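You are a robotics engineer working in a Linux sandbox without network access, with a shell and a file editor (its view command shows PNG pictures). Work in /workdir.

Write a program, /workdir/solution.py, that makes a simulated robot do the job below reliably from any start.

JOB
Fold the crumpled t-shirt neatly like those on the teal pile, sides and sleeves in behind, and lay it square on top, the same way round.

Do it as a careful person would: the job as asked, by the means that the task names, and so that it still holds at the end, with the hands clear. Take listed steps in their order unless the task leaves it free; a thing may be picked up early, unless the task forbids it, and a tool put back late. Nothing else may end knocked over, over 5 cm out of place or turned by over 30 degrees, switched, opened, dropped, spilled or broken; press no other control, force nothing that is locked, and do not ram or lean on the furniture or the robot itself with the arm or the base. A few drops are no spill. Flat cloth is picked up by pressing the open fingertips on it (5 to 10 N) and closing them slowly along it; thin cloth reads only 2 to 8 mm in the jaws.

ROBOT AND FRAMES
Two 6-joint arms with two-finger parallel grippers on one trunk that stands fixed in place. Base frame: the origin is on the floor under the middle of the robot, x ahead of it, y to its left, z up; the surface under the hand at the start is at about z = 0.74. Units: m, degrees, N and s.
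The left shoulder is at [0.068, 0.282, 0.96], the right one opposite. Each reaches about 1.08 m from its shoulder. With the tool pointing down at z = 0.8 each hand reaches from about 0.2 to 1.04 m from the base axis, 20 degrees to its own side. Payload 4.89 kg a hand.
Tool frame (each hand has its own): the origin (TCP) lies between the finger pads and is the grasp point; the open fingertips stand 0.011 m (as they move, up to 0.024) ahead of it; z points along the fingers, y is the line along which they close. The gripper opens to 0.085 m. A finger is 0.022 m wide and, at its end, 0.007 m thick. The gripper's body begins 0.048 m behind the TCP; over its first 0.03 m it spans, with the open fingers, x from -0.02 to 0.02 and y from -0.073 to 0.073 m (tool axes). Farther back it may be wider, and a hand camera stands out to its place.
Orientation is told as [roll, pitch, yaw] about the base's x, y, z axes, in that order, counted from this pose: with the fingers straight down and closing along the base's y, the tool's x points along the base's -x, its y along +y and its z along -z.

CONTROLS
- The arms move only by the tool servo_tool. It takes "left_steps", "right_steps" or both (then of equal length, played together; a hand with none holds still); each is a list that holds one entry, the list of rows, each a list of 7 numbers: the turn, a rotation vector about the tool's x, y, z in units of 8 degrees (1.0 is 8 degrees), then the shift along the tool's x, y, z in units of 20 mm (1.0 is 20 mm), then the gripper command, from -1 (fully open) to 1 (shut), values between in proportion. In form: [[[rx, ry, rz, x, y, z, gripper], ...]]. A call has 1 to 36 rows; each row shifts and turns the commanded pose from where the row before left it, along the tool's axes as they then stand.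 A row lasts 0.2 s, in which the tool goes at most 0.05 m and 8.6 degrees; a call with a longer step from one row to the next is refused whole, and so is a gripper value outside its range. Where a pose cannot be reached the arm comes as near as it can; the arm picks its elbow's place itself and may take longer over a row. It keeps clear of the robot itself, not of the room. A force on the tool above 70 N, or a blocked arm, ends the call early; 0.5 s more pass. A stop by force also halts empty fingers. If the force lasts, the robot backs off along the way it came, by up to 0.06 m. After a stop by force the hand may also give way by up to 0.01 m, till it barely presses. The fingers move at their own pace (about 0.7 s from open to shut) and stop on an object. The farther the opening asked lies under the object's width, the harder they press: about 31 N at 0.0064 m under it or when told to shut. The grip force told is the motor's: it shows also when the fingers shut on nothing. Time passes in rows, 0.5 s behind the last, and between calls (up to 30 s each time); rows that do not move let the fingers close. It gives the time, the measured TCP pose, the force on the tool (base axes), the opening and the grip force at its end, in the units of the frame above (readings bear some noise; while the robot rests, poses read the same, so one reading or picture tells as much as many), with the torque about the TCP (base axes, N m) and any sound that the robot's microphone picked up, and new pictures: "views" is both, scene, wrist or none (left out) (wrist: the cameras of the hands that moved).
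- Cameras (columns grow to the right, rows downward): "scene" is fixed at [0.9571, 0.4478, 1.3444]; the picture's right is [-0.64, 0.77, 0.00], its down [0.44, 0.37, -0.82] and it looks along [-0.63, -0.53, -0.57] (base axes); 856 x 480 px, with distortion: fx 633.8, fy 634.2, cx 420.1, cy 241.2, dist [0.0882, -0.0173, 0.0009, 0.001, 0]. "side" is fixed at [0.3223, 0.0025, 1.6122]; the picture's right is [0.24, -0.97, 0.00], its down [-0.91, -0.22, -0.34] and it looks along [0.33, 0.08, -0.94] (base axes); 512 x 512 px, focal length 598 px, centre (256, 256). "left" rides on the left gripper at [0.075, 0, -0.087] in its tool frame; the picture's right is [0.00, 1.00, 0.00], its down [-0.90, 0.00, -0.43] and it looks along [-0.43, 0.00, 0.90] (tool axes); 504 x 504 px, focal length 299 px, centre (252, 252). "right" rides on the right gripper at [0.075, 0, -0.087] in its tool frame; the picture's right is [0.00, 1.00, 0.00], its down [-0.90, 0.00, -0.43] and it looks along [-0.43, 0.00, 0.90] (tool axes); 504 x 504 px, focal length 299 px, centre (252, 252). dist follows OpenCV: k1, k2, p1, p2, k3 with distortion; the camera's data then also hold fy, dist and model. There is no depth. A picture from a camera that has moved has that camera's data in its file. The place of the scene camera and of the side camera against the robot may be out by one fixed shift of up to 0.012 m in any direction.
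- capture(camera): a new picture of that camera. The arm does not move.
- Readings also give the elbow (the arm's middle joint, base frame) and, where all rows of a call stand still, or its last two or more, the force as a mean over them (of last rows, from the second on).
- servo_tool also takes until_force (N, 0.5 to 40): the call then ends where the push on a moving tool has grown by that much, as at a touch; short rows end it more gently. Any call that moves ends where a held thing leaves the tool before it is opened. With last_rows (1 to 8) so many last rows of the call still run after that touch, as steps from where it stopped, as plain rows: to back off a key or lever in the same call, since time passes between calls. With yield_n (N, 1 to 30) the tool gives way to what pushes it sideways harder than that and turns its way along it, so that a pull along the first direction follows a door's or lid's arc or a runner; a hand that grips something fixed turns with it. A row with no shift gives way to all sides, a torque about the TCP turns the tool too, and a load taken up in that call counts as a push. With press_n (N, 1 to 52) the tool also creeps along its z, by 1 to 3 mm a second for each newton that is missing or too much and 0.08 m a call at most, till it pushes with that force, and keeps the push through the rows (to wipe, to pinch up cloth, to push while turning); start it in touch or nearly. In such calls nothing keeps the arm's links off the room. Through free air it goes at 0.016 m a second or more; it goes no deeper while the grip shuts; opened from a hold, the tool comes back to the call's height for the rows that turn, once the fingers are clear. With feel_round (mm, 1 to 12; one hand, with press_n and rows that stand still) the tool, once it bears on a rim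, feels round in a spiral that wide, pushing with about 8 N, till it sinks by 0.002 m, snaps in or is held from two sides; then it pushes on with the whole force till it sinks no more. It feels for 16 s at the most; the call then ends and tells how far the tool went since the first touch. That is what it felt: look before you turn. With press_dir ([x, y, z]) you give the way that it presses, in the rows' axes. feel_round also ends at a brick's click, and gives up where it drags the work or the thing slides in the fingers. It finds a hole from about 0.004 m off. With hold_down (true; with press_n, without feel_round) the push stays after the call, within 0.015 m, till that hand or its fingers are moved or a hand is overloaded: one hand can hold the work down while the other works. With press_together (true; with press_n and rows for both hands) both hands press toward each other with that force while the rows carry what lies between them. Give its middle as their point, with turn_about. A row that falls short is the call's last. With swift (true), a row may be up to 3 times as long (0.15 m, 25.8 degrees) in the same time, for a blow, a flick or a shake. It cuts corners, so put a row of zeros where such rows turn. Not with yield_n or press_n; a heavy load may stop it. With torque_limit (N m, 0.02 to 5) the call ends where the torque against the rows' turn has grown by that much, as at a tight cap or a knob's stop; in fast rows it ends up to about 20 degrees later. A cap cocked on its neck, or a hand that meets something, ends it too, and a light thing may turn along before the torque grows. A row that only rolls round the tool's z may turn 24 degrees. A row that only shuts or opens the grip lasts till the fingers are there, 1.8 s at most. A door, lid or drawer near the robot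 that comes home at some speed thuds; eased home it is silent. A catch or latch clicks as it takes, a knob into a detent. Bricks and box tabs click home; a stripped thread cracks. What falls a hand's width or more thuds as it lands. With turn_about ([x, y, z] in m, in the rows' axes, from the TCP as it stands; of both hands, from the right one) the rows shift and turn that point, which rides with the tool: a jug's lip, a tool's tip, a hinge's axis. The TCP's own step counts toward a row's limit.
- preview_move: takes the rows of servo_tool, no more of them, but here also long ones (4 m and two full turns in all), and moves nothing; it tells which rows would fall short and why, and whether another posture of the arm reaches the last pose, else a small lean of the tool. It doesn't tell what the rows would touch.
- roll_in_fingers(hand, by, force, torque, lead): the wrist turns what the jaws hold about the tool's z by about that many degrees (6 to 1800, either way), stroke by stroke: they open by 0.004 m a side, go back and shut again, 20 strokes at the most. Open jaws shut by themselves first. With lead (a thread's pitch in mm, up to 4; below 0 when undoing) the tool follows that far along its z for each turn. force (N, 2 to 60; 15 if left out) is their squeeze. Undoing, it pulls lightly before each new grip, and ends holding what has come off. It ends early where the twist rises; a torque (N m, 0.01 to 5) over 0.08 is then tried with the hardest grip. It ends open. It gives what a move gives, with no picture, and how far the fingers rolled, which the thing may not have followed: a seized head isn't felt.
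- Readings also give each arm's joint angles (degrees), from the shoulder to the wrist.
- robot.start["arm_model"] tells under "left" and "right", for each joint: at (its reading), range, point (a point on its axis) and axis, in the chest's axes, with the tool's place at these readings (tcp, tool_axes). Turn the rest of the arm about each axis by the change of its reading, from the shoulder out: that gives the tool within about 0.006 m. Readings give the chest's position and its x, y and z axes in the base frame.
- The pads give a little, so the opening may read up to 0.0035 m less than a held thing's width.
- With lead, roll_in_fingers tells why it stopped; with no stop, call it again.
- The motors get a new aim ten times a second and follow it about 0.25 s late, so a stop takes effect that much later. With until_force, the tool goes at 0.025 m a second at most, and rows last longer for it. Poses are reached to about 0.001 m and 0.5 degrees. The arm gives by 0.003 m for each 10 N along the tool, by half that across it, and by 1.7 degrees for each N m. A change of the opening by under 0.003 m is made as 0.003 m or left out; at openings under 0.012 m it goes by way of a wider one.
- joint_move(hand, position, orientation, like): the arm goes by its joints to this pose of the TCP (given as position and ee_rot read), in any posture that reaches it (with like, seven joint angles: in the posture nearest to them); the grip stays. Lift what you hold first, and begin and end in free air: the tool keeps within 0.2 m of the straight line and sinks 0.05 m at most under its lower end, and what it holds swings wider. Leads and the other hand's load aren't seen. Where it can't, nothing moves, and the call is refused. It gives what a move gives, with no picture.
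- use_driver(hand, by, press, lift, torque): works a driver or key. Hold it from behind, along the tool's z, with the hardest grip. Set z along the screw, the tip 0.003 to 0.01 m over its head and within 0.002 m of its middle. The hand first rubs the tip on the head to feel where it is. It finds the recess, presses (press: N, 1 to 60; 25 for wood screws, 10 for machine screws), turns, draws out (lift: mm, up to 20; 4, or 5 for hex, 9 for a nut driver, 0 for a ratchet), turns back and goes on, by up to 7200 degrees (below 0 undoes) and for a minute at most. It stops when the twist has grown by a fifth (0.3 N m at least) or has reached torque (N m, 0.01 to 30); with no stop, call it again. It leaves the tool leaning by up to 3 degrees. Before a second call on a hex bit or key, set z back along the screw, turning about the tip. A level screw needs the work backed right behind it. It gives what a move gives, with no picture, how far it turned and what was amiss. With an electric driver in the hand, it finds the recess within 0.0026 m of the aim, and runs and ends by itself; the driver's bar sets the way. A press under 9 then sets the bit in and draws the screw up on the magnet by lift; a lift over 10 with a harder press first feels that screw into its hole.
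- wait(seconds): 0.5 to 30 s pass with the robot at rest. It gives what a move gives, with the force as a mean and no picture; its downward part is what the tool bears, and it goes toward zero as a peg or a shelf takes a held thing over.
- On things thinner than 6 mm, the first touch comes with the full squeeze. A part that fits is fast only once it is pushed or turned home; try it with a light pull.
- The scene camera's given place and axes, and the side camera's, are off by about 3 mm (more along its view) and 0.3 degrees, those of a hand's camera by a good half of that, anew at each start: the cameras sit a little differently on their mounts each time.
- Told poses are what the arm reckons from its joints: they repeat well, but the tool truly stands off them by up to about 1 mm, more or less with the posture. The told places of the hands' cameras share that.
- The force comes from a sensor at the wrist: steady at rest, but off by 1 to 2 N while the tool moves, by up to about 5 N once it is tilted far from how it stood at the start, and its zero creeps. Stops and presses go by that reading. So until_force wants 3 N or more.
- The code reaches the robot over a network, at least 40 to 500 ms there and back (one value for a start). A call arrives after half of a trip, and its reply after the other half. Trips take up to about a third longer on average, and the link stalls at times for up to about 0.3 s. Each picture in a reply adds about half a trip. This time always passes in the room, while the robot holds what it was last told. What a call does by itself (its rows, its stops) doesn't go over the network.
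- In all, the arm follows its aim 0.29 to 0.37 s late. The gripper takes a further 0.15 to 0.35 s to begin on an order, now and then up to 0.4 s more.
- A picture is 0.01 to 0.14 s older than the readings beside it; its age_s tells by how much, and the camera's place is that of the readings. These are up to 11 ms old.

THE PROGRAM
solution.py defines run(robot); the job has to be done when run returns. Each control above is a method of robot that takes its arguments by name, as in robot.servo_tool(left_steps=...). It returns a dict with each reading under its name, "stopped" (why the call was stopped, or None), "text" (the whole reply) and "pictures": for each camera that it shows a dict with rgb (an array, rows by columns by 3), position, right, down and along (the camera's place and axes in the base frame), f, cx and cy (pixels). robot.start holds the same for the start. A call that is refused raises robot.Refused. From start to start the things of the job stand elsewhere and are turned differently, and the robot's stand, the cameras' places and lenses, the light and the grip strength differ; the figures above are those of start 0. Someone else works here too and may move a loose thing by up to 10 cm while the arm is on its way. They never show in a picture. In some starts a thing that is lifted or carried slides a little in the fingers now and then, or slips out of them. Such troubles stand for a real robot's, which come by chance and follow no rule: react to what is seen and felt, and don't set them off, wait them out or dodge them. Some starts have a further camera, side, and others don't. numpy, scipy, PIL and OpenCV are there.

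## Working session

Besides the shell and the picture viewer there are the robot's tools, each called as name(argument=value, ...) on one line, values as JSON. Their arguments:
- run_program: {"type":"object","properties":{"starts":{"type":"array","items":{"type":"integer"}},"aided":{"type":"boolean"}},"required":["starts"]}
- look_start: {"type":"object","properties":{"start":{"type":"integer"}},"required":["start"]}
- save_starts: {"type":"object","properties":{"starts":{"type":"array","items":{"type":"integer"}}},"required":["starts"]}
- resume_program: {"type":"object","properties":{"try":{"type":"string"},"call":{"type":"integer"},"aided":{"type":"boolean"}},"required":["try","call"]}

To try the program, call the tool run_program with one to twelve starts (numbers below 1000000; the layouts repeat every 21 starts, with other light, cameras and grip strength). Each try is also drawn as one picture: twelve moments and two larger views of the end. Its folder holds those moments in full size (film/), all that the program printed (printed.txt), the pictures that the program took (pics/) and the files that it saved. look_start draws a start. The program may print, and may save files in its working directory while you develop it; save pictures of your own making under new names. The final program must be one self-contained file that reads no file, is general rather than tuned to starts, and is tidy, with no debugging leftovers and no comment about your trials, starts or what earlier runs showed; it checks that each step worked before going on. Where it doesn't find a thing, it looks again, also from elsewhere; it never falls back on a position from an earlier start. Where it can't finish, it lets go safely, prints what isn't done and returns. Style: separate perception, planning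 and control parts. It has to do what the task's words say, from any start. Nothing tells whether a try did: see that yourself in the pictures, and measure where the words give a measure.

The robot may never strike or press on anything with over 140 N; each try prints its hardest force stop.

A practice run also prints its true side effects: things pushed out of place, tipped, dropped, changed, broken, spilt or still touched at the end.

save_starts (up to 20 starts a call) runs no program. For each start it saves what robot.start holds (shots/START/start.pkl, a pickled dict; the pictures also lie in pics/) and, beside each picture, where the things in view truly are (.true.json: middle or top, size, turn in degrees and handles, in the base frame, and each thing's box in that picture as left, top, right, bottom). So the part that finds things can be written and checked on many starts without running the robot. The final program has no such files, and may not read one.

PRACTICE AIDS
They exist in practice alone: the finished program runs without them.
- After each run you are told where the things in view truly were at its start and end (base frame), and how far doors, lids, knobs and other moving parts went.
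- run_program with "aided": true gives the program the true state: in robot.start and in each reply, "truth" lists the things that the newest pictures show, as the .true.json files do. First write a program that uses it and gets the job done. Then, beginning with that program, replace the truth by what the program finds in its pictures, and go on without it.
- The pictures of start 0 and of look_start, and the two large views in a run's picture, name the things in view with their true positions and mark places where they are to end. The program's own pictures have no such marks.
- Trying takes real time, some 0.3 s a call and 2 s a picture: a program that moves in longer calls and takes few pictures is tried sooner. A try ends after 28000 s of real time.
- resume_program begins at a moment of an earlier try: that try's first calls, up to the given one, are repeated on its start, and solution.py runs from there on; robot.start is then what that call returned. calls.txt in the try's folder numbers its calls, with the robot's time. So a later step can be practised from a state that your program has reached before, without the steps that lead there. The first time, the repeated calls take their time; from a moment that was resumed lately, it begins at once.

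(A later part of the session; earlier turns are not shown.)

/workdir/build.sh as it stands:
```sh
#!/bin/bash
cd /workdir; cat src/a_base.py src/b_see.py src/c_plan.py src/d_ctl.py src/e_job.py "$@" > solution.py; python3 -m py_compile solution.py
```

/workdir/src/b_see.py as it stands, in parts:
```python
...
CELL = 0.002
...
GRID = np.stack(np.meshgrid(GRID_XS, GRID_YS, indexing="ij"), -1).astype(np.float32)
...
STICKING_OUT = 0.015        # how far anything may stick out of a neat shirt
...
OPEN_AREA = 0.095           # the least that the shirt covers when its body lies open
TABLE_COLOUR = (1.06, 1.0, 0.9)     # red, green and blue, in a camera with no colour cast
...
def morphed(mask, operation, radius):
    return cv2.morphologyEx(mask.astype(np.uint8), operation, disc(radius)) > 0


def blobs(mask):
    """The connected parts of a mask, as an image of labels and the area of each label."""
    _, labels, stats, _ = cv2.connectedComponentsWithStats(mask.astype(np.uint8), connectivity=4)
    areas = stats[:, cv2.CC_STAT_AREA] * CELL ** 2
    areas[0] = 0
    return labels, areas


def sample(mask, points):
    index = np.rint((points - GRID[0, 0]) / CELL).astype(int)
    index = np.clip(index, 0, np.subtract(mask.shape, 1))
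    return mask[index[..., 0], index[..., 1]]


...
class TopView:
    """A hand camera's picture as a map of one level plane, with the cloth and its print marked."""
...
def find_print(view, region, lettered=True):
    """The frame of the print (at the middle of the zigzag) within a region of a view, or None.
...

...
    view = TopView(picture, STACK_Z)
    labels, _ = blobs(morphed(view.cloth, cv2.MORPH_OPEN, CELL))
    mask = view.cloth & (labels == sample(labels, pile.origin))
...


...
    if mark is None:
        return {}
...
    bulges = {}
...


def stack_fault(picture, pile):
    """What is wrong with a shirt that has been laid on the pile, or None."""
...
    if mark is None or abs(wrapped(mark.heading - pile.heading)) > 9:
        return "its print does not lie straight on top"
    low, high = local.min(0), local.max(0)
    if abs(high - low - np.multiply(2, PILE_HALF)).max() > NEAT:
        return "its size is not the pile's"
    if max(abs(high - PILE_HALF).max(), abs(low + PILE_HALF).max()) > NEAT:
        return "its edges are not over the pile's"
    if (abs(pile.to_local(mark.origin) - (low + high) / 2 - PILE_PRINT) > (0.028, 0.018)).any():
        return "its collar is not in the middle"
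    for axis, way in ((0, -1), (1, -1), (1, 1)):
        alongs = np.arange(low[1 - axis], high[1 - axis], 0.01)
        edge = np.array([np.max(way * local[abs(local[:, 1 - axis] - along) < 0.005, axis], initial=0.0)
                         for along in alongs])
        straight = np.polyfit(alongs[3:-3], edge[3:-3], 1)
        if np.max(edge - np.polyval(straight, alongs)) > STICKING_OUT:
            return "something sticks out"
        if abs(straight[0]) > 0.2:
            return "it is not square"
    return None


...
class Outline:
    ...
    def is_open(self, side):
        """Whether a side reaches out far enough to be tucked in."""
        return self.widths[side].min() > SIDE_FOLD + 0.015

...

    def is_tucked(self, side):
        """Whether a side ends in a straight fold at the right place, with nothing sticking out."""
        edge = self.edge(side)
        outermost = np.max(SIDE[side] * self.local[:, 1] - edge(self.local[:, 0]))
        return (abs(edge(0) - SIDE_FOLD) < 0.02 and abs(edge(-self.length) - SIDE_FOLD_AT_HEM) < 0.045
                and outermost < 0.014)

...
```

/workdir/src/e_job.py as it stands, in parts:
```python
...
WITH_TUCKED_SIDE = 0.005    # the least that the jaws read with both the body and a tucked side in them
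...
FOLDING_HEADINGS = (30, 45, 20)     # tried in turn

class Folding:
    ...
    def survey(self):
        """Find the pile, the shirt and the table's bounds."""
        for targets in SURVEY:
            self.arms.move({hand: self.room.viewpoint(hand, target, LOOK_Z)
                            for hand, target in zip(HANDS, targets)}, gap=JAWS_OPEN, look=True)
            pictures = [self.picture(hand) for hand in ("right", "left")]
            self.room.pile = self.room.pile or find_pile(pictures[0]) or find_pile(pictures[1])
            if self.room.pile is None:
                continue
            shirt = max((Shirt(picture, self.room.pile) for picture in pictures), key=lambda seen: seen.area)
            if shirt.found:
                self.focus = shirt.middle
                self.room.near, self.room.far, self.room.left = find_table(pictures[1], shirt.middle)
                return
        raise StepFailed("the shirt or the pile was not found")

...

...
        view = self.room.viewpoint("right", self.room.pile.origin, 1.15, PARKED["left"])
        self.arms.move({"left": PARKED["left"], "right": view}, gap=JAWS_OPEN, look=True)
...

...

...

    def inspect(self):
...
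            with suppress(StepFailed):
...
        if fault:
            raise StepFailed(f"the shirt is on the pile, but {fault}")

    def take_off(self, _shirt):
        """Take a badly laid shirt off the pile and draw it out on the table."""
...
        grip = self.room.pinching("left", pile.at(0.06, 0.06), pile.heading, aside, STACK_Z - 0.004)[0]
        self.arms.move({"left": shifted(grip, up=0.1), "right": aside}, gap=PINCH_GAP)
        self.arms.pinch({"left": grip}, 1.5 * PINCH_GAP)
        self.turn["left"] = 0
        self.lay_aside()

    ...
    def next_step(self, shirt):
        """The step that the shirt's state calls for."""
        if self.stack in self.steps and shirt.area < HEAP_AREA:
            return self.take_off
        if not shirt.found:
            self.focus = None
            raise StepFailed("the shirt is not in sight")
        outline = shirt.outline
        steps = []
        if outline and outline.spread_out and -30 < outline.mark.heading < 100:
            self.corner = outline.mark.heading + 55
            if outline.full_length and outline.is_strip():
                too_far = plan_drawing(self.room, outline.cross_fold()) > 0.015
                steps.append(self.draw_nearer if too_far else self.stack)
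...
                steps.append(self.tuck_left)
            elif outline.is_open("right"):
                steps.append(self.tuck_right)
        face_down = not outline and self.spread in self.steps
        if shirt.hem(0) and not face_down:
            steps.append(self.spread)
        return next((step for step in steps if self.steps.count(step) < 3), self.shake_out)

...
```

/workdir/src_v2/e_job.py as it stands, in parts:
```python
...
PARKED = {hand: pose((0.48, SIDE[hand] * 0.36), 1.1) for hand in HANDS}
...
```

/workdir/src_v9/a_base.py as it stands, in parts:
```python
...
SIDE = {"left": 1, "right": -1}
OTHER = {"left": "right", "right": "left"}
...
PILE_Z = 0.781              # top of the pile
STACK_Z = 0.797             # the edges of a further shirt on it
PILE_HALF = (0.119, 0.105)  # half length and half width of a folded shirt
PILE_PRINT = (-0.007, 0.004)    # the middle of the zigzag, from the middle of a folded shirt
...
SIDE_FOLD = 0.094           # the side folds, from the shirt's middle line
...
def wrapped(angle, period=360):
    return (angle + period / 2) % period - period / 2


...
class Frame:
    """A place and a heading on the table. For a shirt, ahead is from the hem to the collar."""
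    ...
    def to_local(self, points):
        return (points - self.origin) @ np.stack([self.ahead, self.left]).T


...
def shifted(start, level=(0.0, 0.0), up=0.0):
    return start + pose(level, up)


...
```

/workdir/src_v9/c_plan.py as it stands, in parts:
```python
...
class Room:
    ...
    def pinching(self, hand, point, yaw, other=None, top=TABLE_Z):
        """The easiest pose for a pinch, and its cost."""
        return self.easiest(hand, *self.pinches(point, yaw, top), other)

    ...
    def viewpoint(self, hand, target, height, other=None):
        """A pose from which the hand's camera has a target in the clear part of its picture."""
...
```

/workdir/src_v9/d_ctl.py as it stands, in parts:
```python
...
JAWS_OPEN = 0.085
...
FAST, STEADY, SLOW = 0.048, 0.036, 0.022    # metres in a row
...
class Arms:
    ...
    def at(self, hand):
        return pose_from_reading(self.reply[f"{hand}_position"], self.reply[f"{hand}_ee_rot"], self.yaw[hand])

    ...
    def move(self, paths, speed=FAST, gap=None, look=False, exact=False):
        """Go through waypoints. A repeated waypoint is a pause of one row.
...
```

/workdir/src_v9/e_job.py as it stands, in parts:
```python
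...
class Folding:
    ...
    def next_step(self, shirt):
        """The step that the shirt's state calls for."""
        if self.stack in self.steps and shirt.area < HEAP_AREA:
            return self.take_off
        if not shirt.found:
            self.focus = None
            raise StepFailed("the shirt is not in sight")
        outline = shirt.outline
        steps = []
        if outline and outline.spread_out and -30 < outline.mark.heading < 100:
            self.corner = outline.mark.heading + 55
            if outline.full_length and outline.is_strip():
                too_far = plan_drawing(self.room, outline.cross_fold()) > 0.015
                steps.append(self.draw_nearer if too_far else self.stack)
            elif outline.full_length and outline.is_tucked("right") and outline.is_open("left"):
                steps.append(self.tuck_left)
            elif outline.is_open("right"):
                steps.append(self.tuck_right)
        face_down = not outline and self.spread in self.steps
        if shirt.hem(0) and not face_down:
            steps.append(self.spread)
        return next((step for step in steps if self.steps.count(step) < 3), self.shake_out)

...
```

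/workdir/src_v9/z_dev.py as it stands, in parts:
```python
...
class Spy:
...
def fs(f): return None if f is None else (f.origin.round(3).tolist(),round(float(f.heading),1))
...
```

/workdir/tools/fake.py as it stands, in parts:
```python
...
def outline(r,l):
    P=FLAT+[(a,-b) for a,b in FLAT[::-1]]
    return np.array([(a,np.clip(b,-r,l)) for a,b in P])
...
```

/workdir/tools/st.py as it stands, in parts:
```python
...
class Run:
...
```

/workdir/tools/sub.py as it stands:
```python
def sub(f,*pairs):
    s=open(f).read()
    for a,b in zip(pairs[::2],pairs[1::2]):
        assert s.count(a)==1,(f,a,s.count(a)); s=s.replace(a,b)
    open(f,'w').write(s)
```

View /workdir/view/a.jpg

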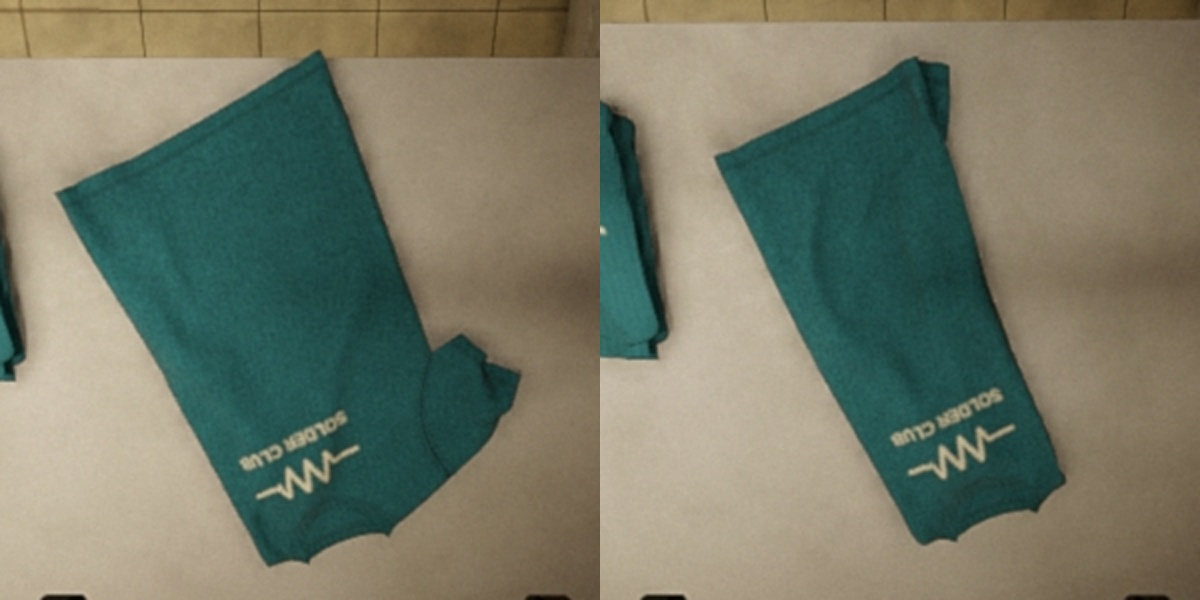

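```bash
cd /workdir; cat > /tmp/ed.py <<'E'
import sys; sys.path.insert(0,'tools')
from sub import sub
sub('src/b_see.py','''def stack_fault(picture, pile):
    """What is wrong with a shirt that has been laid on the pile, or None."""
    view = TopView(picture, STACK_Z)
    labels, _ = blobs(morphed(view.cloth, cv2.MORPH_OPEN, CELL))
    mask = view.cloth & (labels == sample(labels, pile.origin))
    mark = find_print(view, mask)
    if mark is None or abs(wrapped(mark.heading - pile.heading)) > 9:
        return "its print does not lie straight on top"
    local = pile.to_local(GRID[mask])
''','''def find_stack(picture, pile):
    """The points, in the pile's frame, that the pile with the shirt on it covers, and the shirt's print."""
    view = TopView(picture, STACK_Z)
    labels, _ = blobs(morphed(view.cloth, cv2.MORPH_OPEN, CELL))
    mask = view.cloth & (labels == sample(labels, pile.origin))
    return pile.to_local(GRID[mask]), find_print(view, mask)


def find_bulges(picture, pile):
    """For each side at which a layer of the laid shirt juts out, how far ahead on the pile it does."""
    local, mark = find_stack(picture, pile)
    if mark is None:
        return {}
    middle = pile.to_local(mark.origin)[1] - PILE_PRINT[1]
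    bulges = {}
    for side, way in SIDE.items():
        beyond = way * local[:, 1] - PILE_HALF[1] - max(0.0, way * middle)
        if BULGE < beyond.max() < 3 * BULGE:
            bulges[side] = local[beyond > beyond.max() - 0.006, 0].mean()
    return bulges


def stack_fault(picture, pile):
    """What is wrong with a shirt that has been laid on the pile, or None."""
    local, mark = find_stack(picture, pile)
    if mark is None or abs(wrapped(mark.heading - pile.heading)) > 9:
        return "its print does not lie straight on top"
''','''OPEN_AREA = 0.095 ''','''BULGE = 0.013               # a side that stands out farther than this is patted in
OPEN_AREA = 0.095 ''')
sub('src/e_job.py','''    def inspect(self):
        """Look at the pile from above and judge the shirt on it."""
        view = self.room.viewpoint("right", self.room.pile.origin, 1.15, PARKED["left"])
        self.arms.move({"left": PARKED["left"], "right": view}, gap=JAWS_OPEN, look=True)
        fault = stack_fault(self.picture("right"), self.room.pile)
''','''    def look_at_pile(self):
        view = self.room.viewpoint("right", self.room.pile.origin, 1.15, PARKED["left"])
        self.arms.move({"left": PARKED["left"], "right": view}, gap=JAWS_OPEN, look=True)
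        return self.picture("right")

    def aside(self, hand):
        """A pose that leaves the pile to the other hand."""
        needed = SIDE[hand] * self.room.pile.origin[1] - 0.15
        return shifted(PARKED[hand], (0, SIDE[hand] * max(0.0, needed)))

    def pat(self, side, ahead):
        """Push a side of the laid shirt in with the fingers' edges, till it is flush with the pile."""
        pile, other = self.room.pile, self.aside(OTHER[side])
        flush = pile.at(ahead, SIDE[side] * PAT_TO)
        inner = self.room.pinching(side, flush, pile.heading - SIDE[side] * 90, other, PILE_Z - 0.012)[0]
        outer = shifted(inner, SIDE[side] * 0.045 * pile.left)
        above = shifted(outer, up=0.1)
        self.arms.move({side: above, OTHER[side]: other}, gap=PAT_GAP)
        self.arms.move({side: [outer, outer, inner, inner, inner, outer, above]}, SLOW / 2, exact=True)

    def inspect(self):
        """Look at the pile from above, pat in what juts out at its sides, and judge the shirt on it."""
        picture = self.look_at_pile()
        bulges = find_bulges(picture, self.room.pile)
        for side, ahead in bulges.items():
            with suppress(StepFailed):
                self.pat(side, ahead)
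        fault = stack_fault(self.look_at_pile() if bulges else picture, self.room.pile)
''','''        pile = self.room.pile
        aside = shifted(PARKED["right"], (0, min(0.0, pile.origin[1] + 0.15)))
''','''        pile, aside = self.room.pile, self.aside("right")
''','''FOLDING_HEADINGS =''','''PAT_GAP = 0.025
PAT_TO = PILE_HALF[1] + 0.012   # where the middle of the patting fingers stops, from the pile's middle line
FOLDING_HEADINGS =''','''            elif outline.full_length and outline.is_tucked("right") and outline.is_open("left"):
''','''            elif outline.full_length and outline.is_tucked("right") and outline.reaches_fold("left"):
''')
sub('src/b_see.py','''    def is_tucked(self, side):
''','''    def reaches_fold(self, side):
        """Whether a side, open or badly tucked, can be held along its fold line."""
        return self.widths[side].min() > SIDE_FOLD - 0.004

    def is_tucked(self, side):
''')
E
python3 /tmp/ed.py; ./build.sh; cat > tools/t49.py <<'E'
import sys,os; sys.path.insert(0,'tools')
from st import *
for d in sorted(os.listdir('runs')):
    if d[:3] not in('039','040') or d.endswith('t80'): continue
    R=Run(d); N=[int(f.split('/')[-1][:3]) for f in sorted(glob.glob(f'runs/{d}/pics/*_right.png'))]
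    for n in [N[-1]]+([69] if d.endswith('t81') else []):
        L,m=S.find_stack(R.p(n,'right'),R.pile); mid=R.pile.to_local(m.origin)[1]-0.004
        print(d,n,[round(float((w*L[:,1]).max()-0.105-max(0,w*mid)),3) for w in(1,-1)],{k:round(float(v),3) for k,v in S.find_bulges(R.p(n,'right'),R.pile).items()})
R=Run('040_start95'); print(R.g,fs(R.pile),R.room.near,R.room.far,R.room.left)
open('tools/x9.py','w').write(f'''
def run(robot):
    global PAT_TO
    job=Folding(Spy(robot)); r=job.room; r.near,r.far,r.left={float(R.room.near)},{float(R.room.far)},{float(R.room.left)}; r.pile=Frame({R.pile.origin.tolist()},{float(R.pile.heading)})
    job.gains={{h:np.array(g) for h,g in { {h:g.tolist() for h,g in R.g.items()} }.items()}}
    def show():
        p=job.look_at_pile(); L,m=find_stack(p,r.pile); print('EXT',L.min(0).round(3),L.max(0).round(3),find_bulges(p,r.pile),stack_fault(p,r.pile)); return find_bulges(p,r.pile)
    b=show()
    for to in (0.117,0.109):
        PAT_TO=to
        for side,ahead in b.items(): job.pat(side,ahead)
        show()
''')
E
python3 tools/t49.py; ./build.sh src/z_dev.py tools/x9.py
```

```text
039_start1007 69 [-0.001, 0.007] {}
039_start64 77 [0.01, -0.005] {}
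039_start66 78 [0.008, -0.004] {}
039_start68 70 [0.001, 0.003] {}
039_start69 76 [0.019, -0.002] {'left': 0.068}
039_start70 70 [0.006, 0.003] {}
039_start71 78 [-0.007, -0.004] {}
039_start72 69 [-0.006, -0.011] {}
039_start76 78 [-0.003, 0.002] {}
039_start78 68 [-0.004, -0.001] {}
039_start81 162 [-0.003, 0.005] {}
039_start81 69 [0.003, 0.023] {'right': 0.066}
039_start82 71 [0.001, 0.012] {}
040_start2010 69 [-0.004, 0.012] {}
040_start500010 71 [0.009, 0.005] {}
040_start63 68 [-0.0, -0.001] {}
040_start65 71 [0.007, -0.003] {}
040_start73 70 [0.014, 0.001] {'left': 0.071}
040_start75 69 [-0.0, -0.003] {}
040_start777778 75 [0.003, -0.009] {}
040_start79 79 [0.004, 0.01] {}
040_start88 99 [0.003, -0.002] {}
040_start95 69 [0.015, -0.005] {'left': 0.061}
040_start98 97 [0.005, 0.002] {}
{'left': array([0.90857143, 1.        , 1.11627907]), 'right': array([1.02053191, 1.        , 1.02352941])} ([0.516, -0.324], 15.0) 0.3740000000000002 0.9460000000000007 0.6260000000000012
```

resume_program(try="040_start95", call=48)

```text
start 95: the program ran to its end; ended at 229 s after 7 calls; force stops 0; side effects: none; picture: runs/041_start95/film.png
truly, at the start (base frame, m): teal t-shirt middle [0.415, 0.069, 0.766], its own corners (two of the hem, then the upper outer ends) [[0.363, 0.038, 0.746], [0.383, 0.088, 0.742], [0.429, 0.037, 0.741], [0.393, 0.213, 0.747]], the middle of its top edge [0.449, 0.112, 0.742], 20% lying open; folded teal t-shirt middle [0.517, -0.323, 0.771], turned -74.0 degrees; folded teal t-shirt middle [0.527, -0.31, 0.75], turned -77.0 degrees
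truly, at the end (base frame, m): teal t-shirt middle [0.506, -0.329, 0.797], its own corners (two of the hem, then the upper outer ends) [[0.58, -0.235, 0.783], [0.604, -0.355, 0.808], [0.533, -0.327, 0.801], [0.538, -0.309, 0.789]], the middle of its top edge [0.621, -0.294, 0.784], 27% lying open; folded teal t-shirt middle [0.516, -0.33, 0.771], turned -78.0 degrees; folded teal t-shirt middle [0.527, -0.315, 0.75], turned -79.0 degrees
[1] show/look_at_pile t=195.4 real=1 l [0.48, 0.36, 1.125] [0, 0, 0] F1 g85.1 | r [0.59, -0.324, 1.175] [0, 10, 0] F1 g84.8 
EXT [-0.126 -0.1  ] [0.118 0.126] {'left': np.float64(0.061451706007489955)} None
[2] pat t=200.5 real=5 l [0.534, -0.15, 0.896] [0, 0, -75] F1 g24.8 | r [0.481, -0.534, 1.124] [0, 0, 0] F1 g25.7 
[3] pat t=208.9 real=16 l [0.533, -0.153, 0.897] [0, 0, -75] F0 g24.8 | r [0.481, -0.534, 1.124] [0, 0, 0] F1 g25.7 
[4] show/look_at_pile t=213.4 real=19 l [0.481, 0.36, 1.124] [0, 0, 0] F1 g84.8 | r [0.59, -0.324, 1.175] [0, 10, 0] F1 g85.1 
EXT [-0.127 -0.102] [0.119 0.12 ] {} None
[5] pat t=217.5 real=22 l [0.535, -0.159, 0.898] [0, 0, -75] F1 g25.1 | r [0.479, -0.533, 1.125] [0, 0, 0] F1 g25.1 
[6] pat t=224.9 real=32 l [0.536, -0.16, 0.897] [0, 0, -75] F1 g25.1 | r [0.479, -0.534, 1.125] [0, 0, 0] F1 g25.1 
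[7] show/look_at_pile t=228.5 real=35 l [0.477, 0.361, 1.123] [0, 0, 0] F0 g84.8 | r [0.59, -0.324, 1.175] [0, 10, 0] F1 g85.1 
EXT [-0.13  -0.109] [0.119 0.111] {} None
```

```bash
cd /workdir; ls runs/041_start95/pics | grep right.png | tail -4; python3 - <<'E'
import cv2,numpy as np,glob
F=sorted(glob.glob('/workdir/runs/041_start95/pics/*_right.png'))[-3:]
ims=[cv2.resize(cv2.imread(f)[50:270,145:365],(550,550),interpolation=cv2.INTER_CUBIC) for f in F]
cv2.imwrite('/workdir/view/a.jpg',np.hstack(ims))
E
```

```text
070_right.png
071_right.png
075_right.png
080_right.png
```

View /workdir/view/a.jpg

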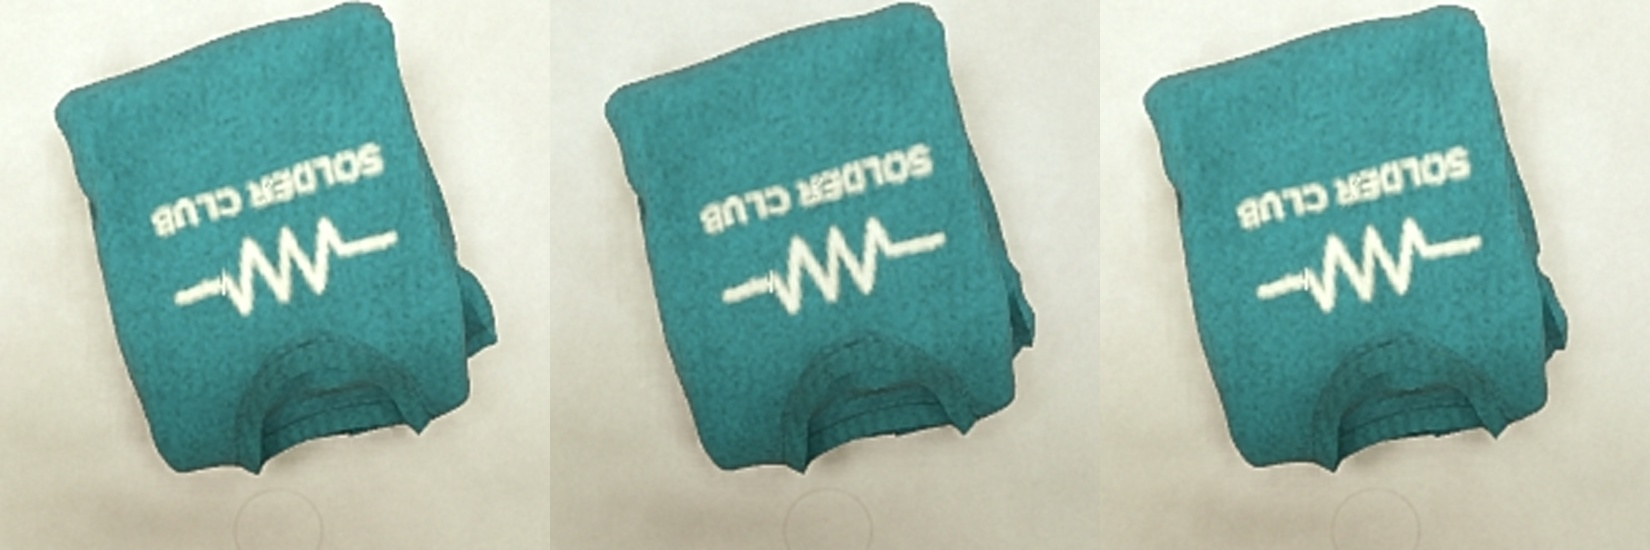

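```bash
cd /workdir && ls && cat build.sh && wc -l src/*.py && diff -r src src_v9 | head -250
```

```text
__pycache__
build.sh
layouts.pkl
pics
runs
shots
solution.py
solution_v8.py
solution_v9.py
src
src_v1
src_v2
src_v3
src_v4
src_v5
src_v6
src_v7
src_v8
src_v9
start0
tools
view
#!/bin/bash
cd /workdir; cat src/a_base.py src/b_see.py src/c_plan.py src/d_ctl.py src/e_job.py "$@" > solution.py; python3 -m py_compile solution.py
  140 src/a_base.py
  325 src/b_see.py
  331 src/c_plan.py
  165 src/d_ctl.py
  410 src/e_job.py
   20 src/z_dev.py
 1391 total
diff -r src/b_see.py src_v9/b_see.py
13d12
< BULGE = 0.013               # a side that stands out farther than this is patted in
144,145c143,144
< def find_stack(picture, pile):
<     """The points, in the pile's frame, that the pile with the shirt on it covers, and the shirt's print."""
---
> def stack_fault(picture, pile):
>     """What is wrong with a shirt that has been laid on the pile, or None."""
149,168c148
<     return pile.to_local(GRID[mask]), find_print(view, mask)
< 
< 
< def find_bulges(picture, pile):
<     """For each side at which a layer of the laid shirt juts out, how far ahead on the pile it does."""
<     local, mark = find_stack(picture, pile)
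<     if mark is None:
<         return {}
<     middle = pile.to_local(mark.origin)[1] - PILE_PRINT[1]
<     bulges = {}
<     for side, way in SIDE.items():
<         beyond = way * local[:, 1] - PILE_HALF[1] - max(0.0, way * middle)
<         if BULGE < beyond.max() < 3 * BULGE:
<             bulges[side] = local[beyond > beyond.max() - 0.006, 0].mean()
<     return bulges
< 
< 
< def stack_fault(picture, pile):
<     """What is wrong with a shirt that has been laid on the pile, or None."""
<     local, mark = find_stack(picture, pile)
---
>     mark = find_print(view, mask)
170a151
>     local = pile.to_local(GRID[mask])
302,305d282
< 
<     def reaches_fold(self, side):
<         """Whether a side, open or badly tucked, can be held along its fold line."""
<         return self.widths[side].min() > SIDE_FOLD - 0.004
diff -r src/e_job.py src_v9/e_job.py
16,17d15
< PAT_GAP = 0.025
< PAT_TO = PILE_HALF[1] + 0.012   # where the middle of the patting fingers stops, from the pile's middle line
304c302,303
<     def look_at_pile(self):
---
>     def inspect(self):
>         """Look at the pile from above and judge the shirt on it."""
307,331c306
<         return self.picture("right")
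< 
<     def aside(self, hand):
<         """A pose that leaves the pile to the other hand."""
<         needed = SIDE[hand] * self.room.pile.origin[1] - 0.15
<         return shifted(PARKED[hand], (0, SIDE[hand] * max(0.0, needed)))
< 
<     def pat(self, side, ahead):
<         """Push a side of the laid shirt in with the fingers' edges, till it is flush with the pile."""
<         pile, other = self.room.pile, self.aside(OTHER[side])
<         flush = pile.at(ahead, SIDE[side] * PAT_TO)
<         inner = self.room.pinching(side, flush, pile.heading - SIDE[side] * 90, other, PILE_Z - 0.012)[0]
<         outer = shifted(inner, SIDE[side] * 0.045 * pile.left)
<         above = shifted(outer, up=0.1)
<         self.arms.move({side: above, OTHER[side]: other}, gap=PAT_GAP)
<         self.arms.move({side: [outer, outer, inner, inner, inner, outer, above]}, SLOW / 2, exact=True)
< 
<     def inspect(self):
<         """Look at the pile from above, pat in what juts out at its sides, and judge the shirt on it."""
<         picture = self.look_at_pile()
<         bulges = find_bulges(picture, self.room.pile)
<         for side, ahead in bulges.items():
<             with suppress(StepFailed):
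<                 self.pat(side, ahead)
<         fault = stack_fault(self.look_at_pile() if bulges else picture, self.room.pile)
---
>         fault = stack_fault(self.picture("right"), self.room.pile)
337c312,313
<         pile, aside = self.room.pile, self.aside("right")
---
>         pile = self.room.pile
>         aside = shifted(PARKED["right"], (0, min(0.0, pile.origin[1] + 0.15)))
379c355
<             elif outline.full_length and outline.is_tucked("right") and outline.reaches_fold("left"):
---
>             elif outline.full_length and outline.is_tucked("right") and outline.is_open("left"):
```

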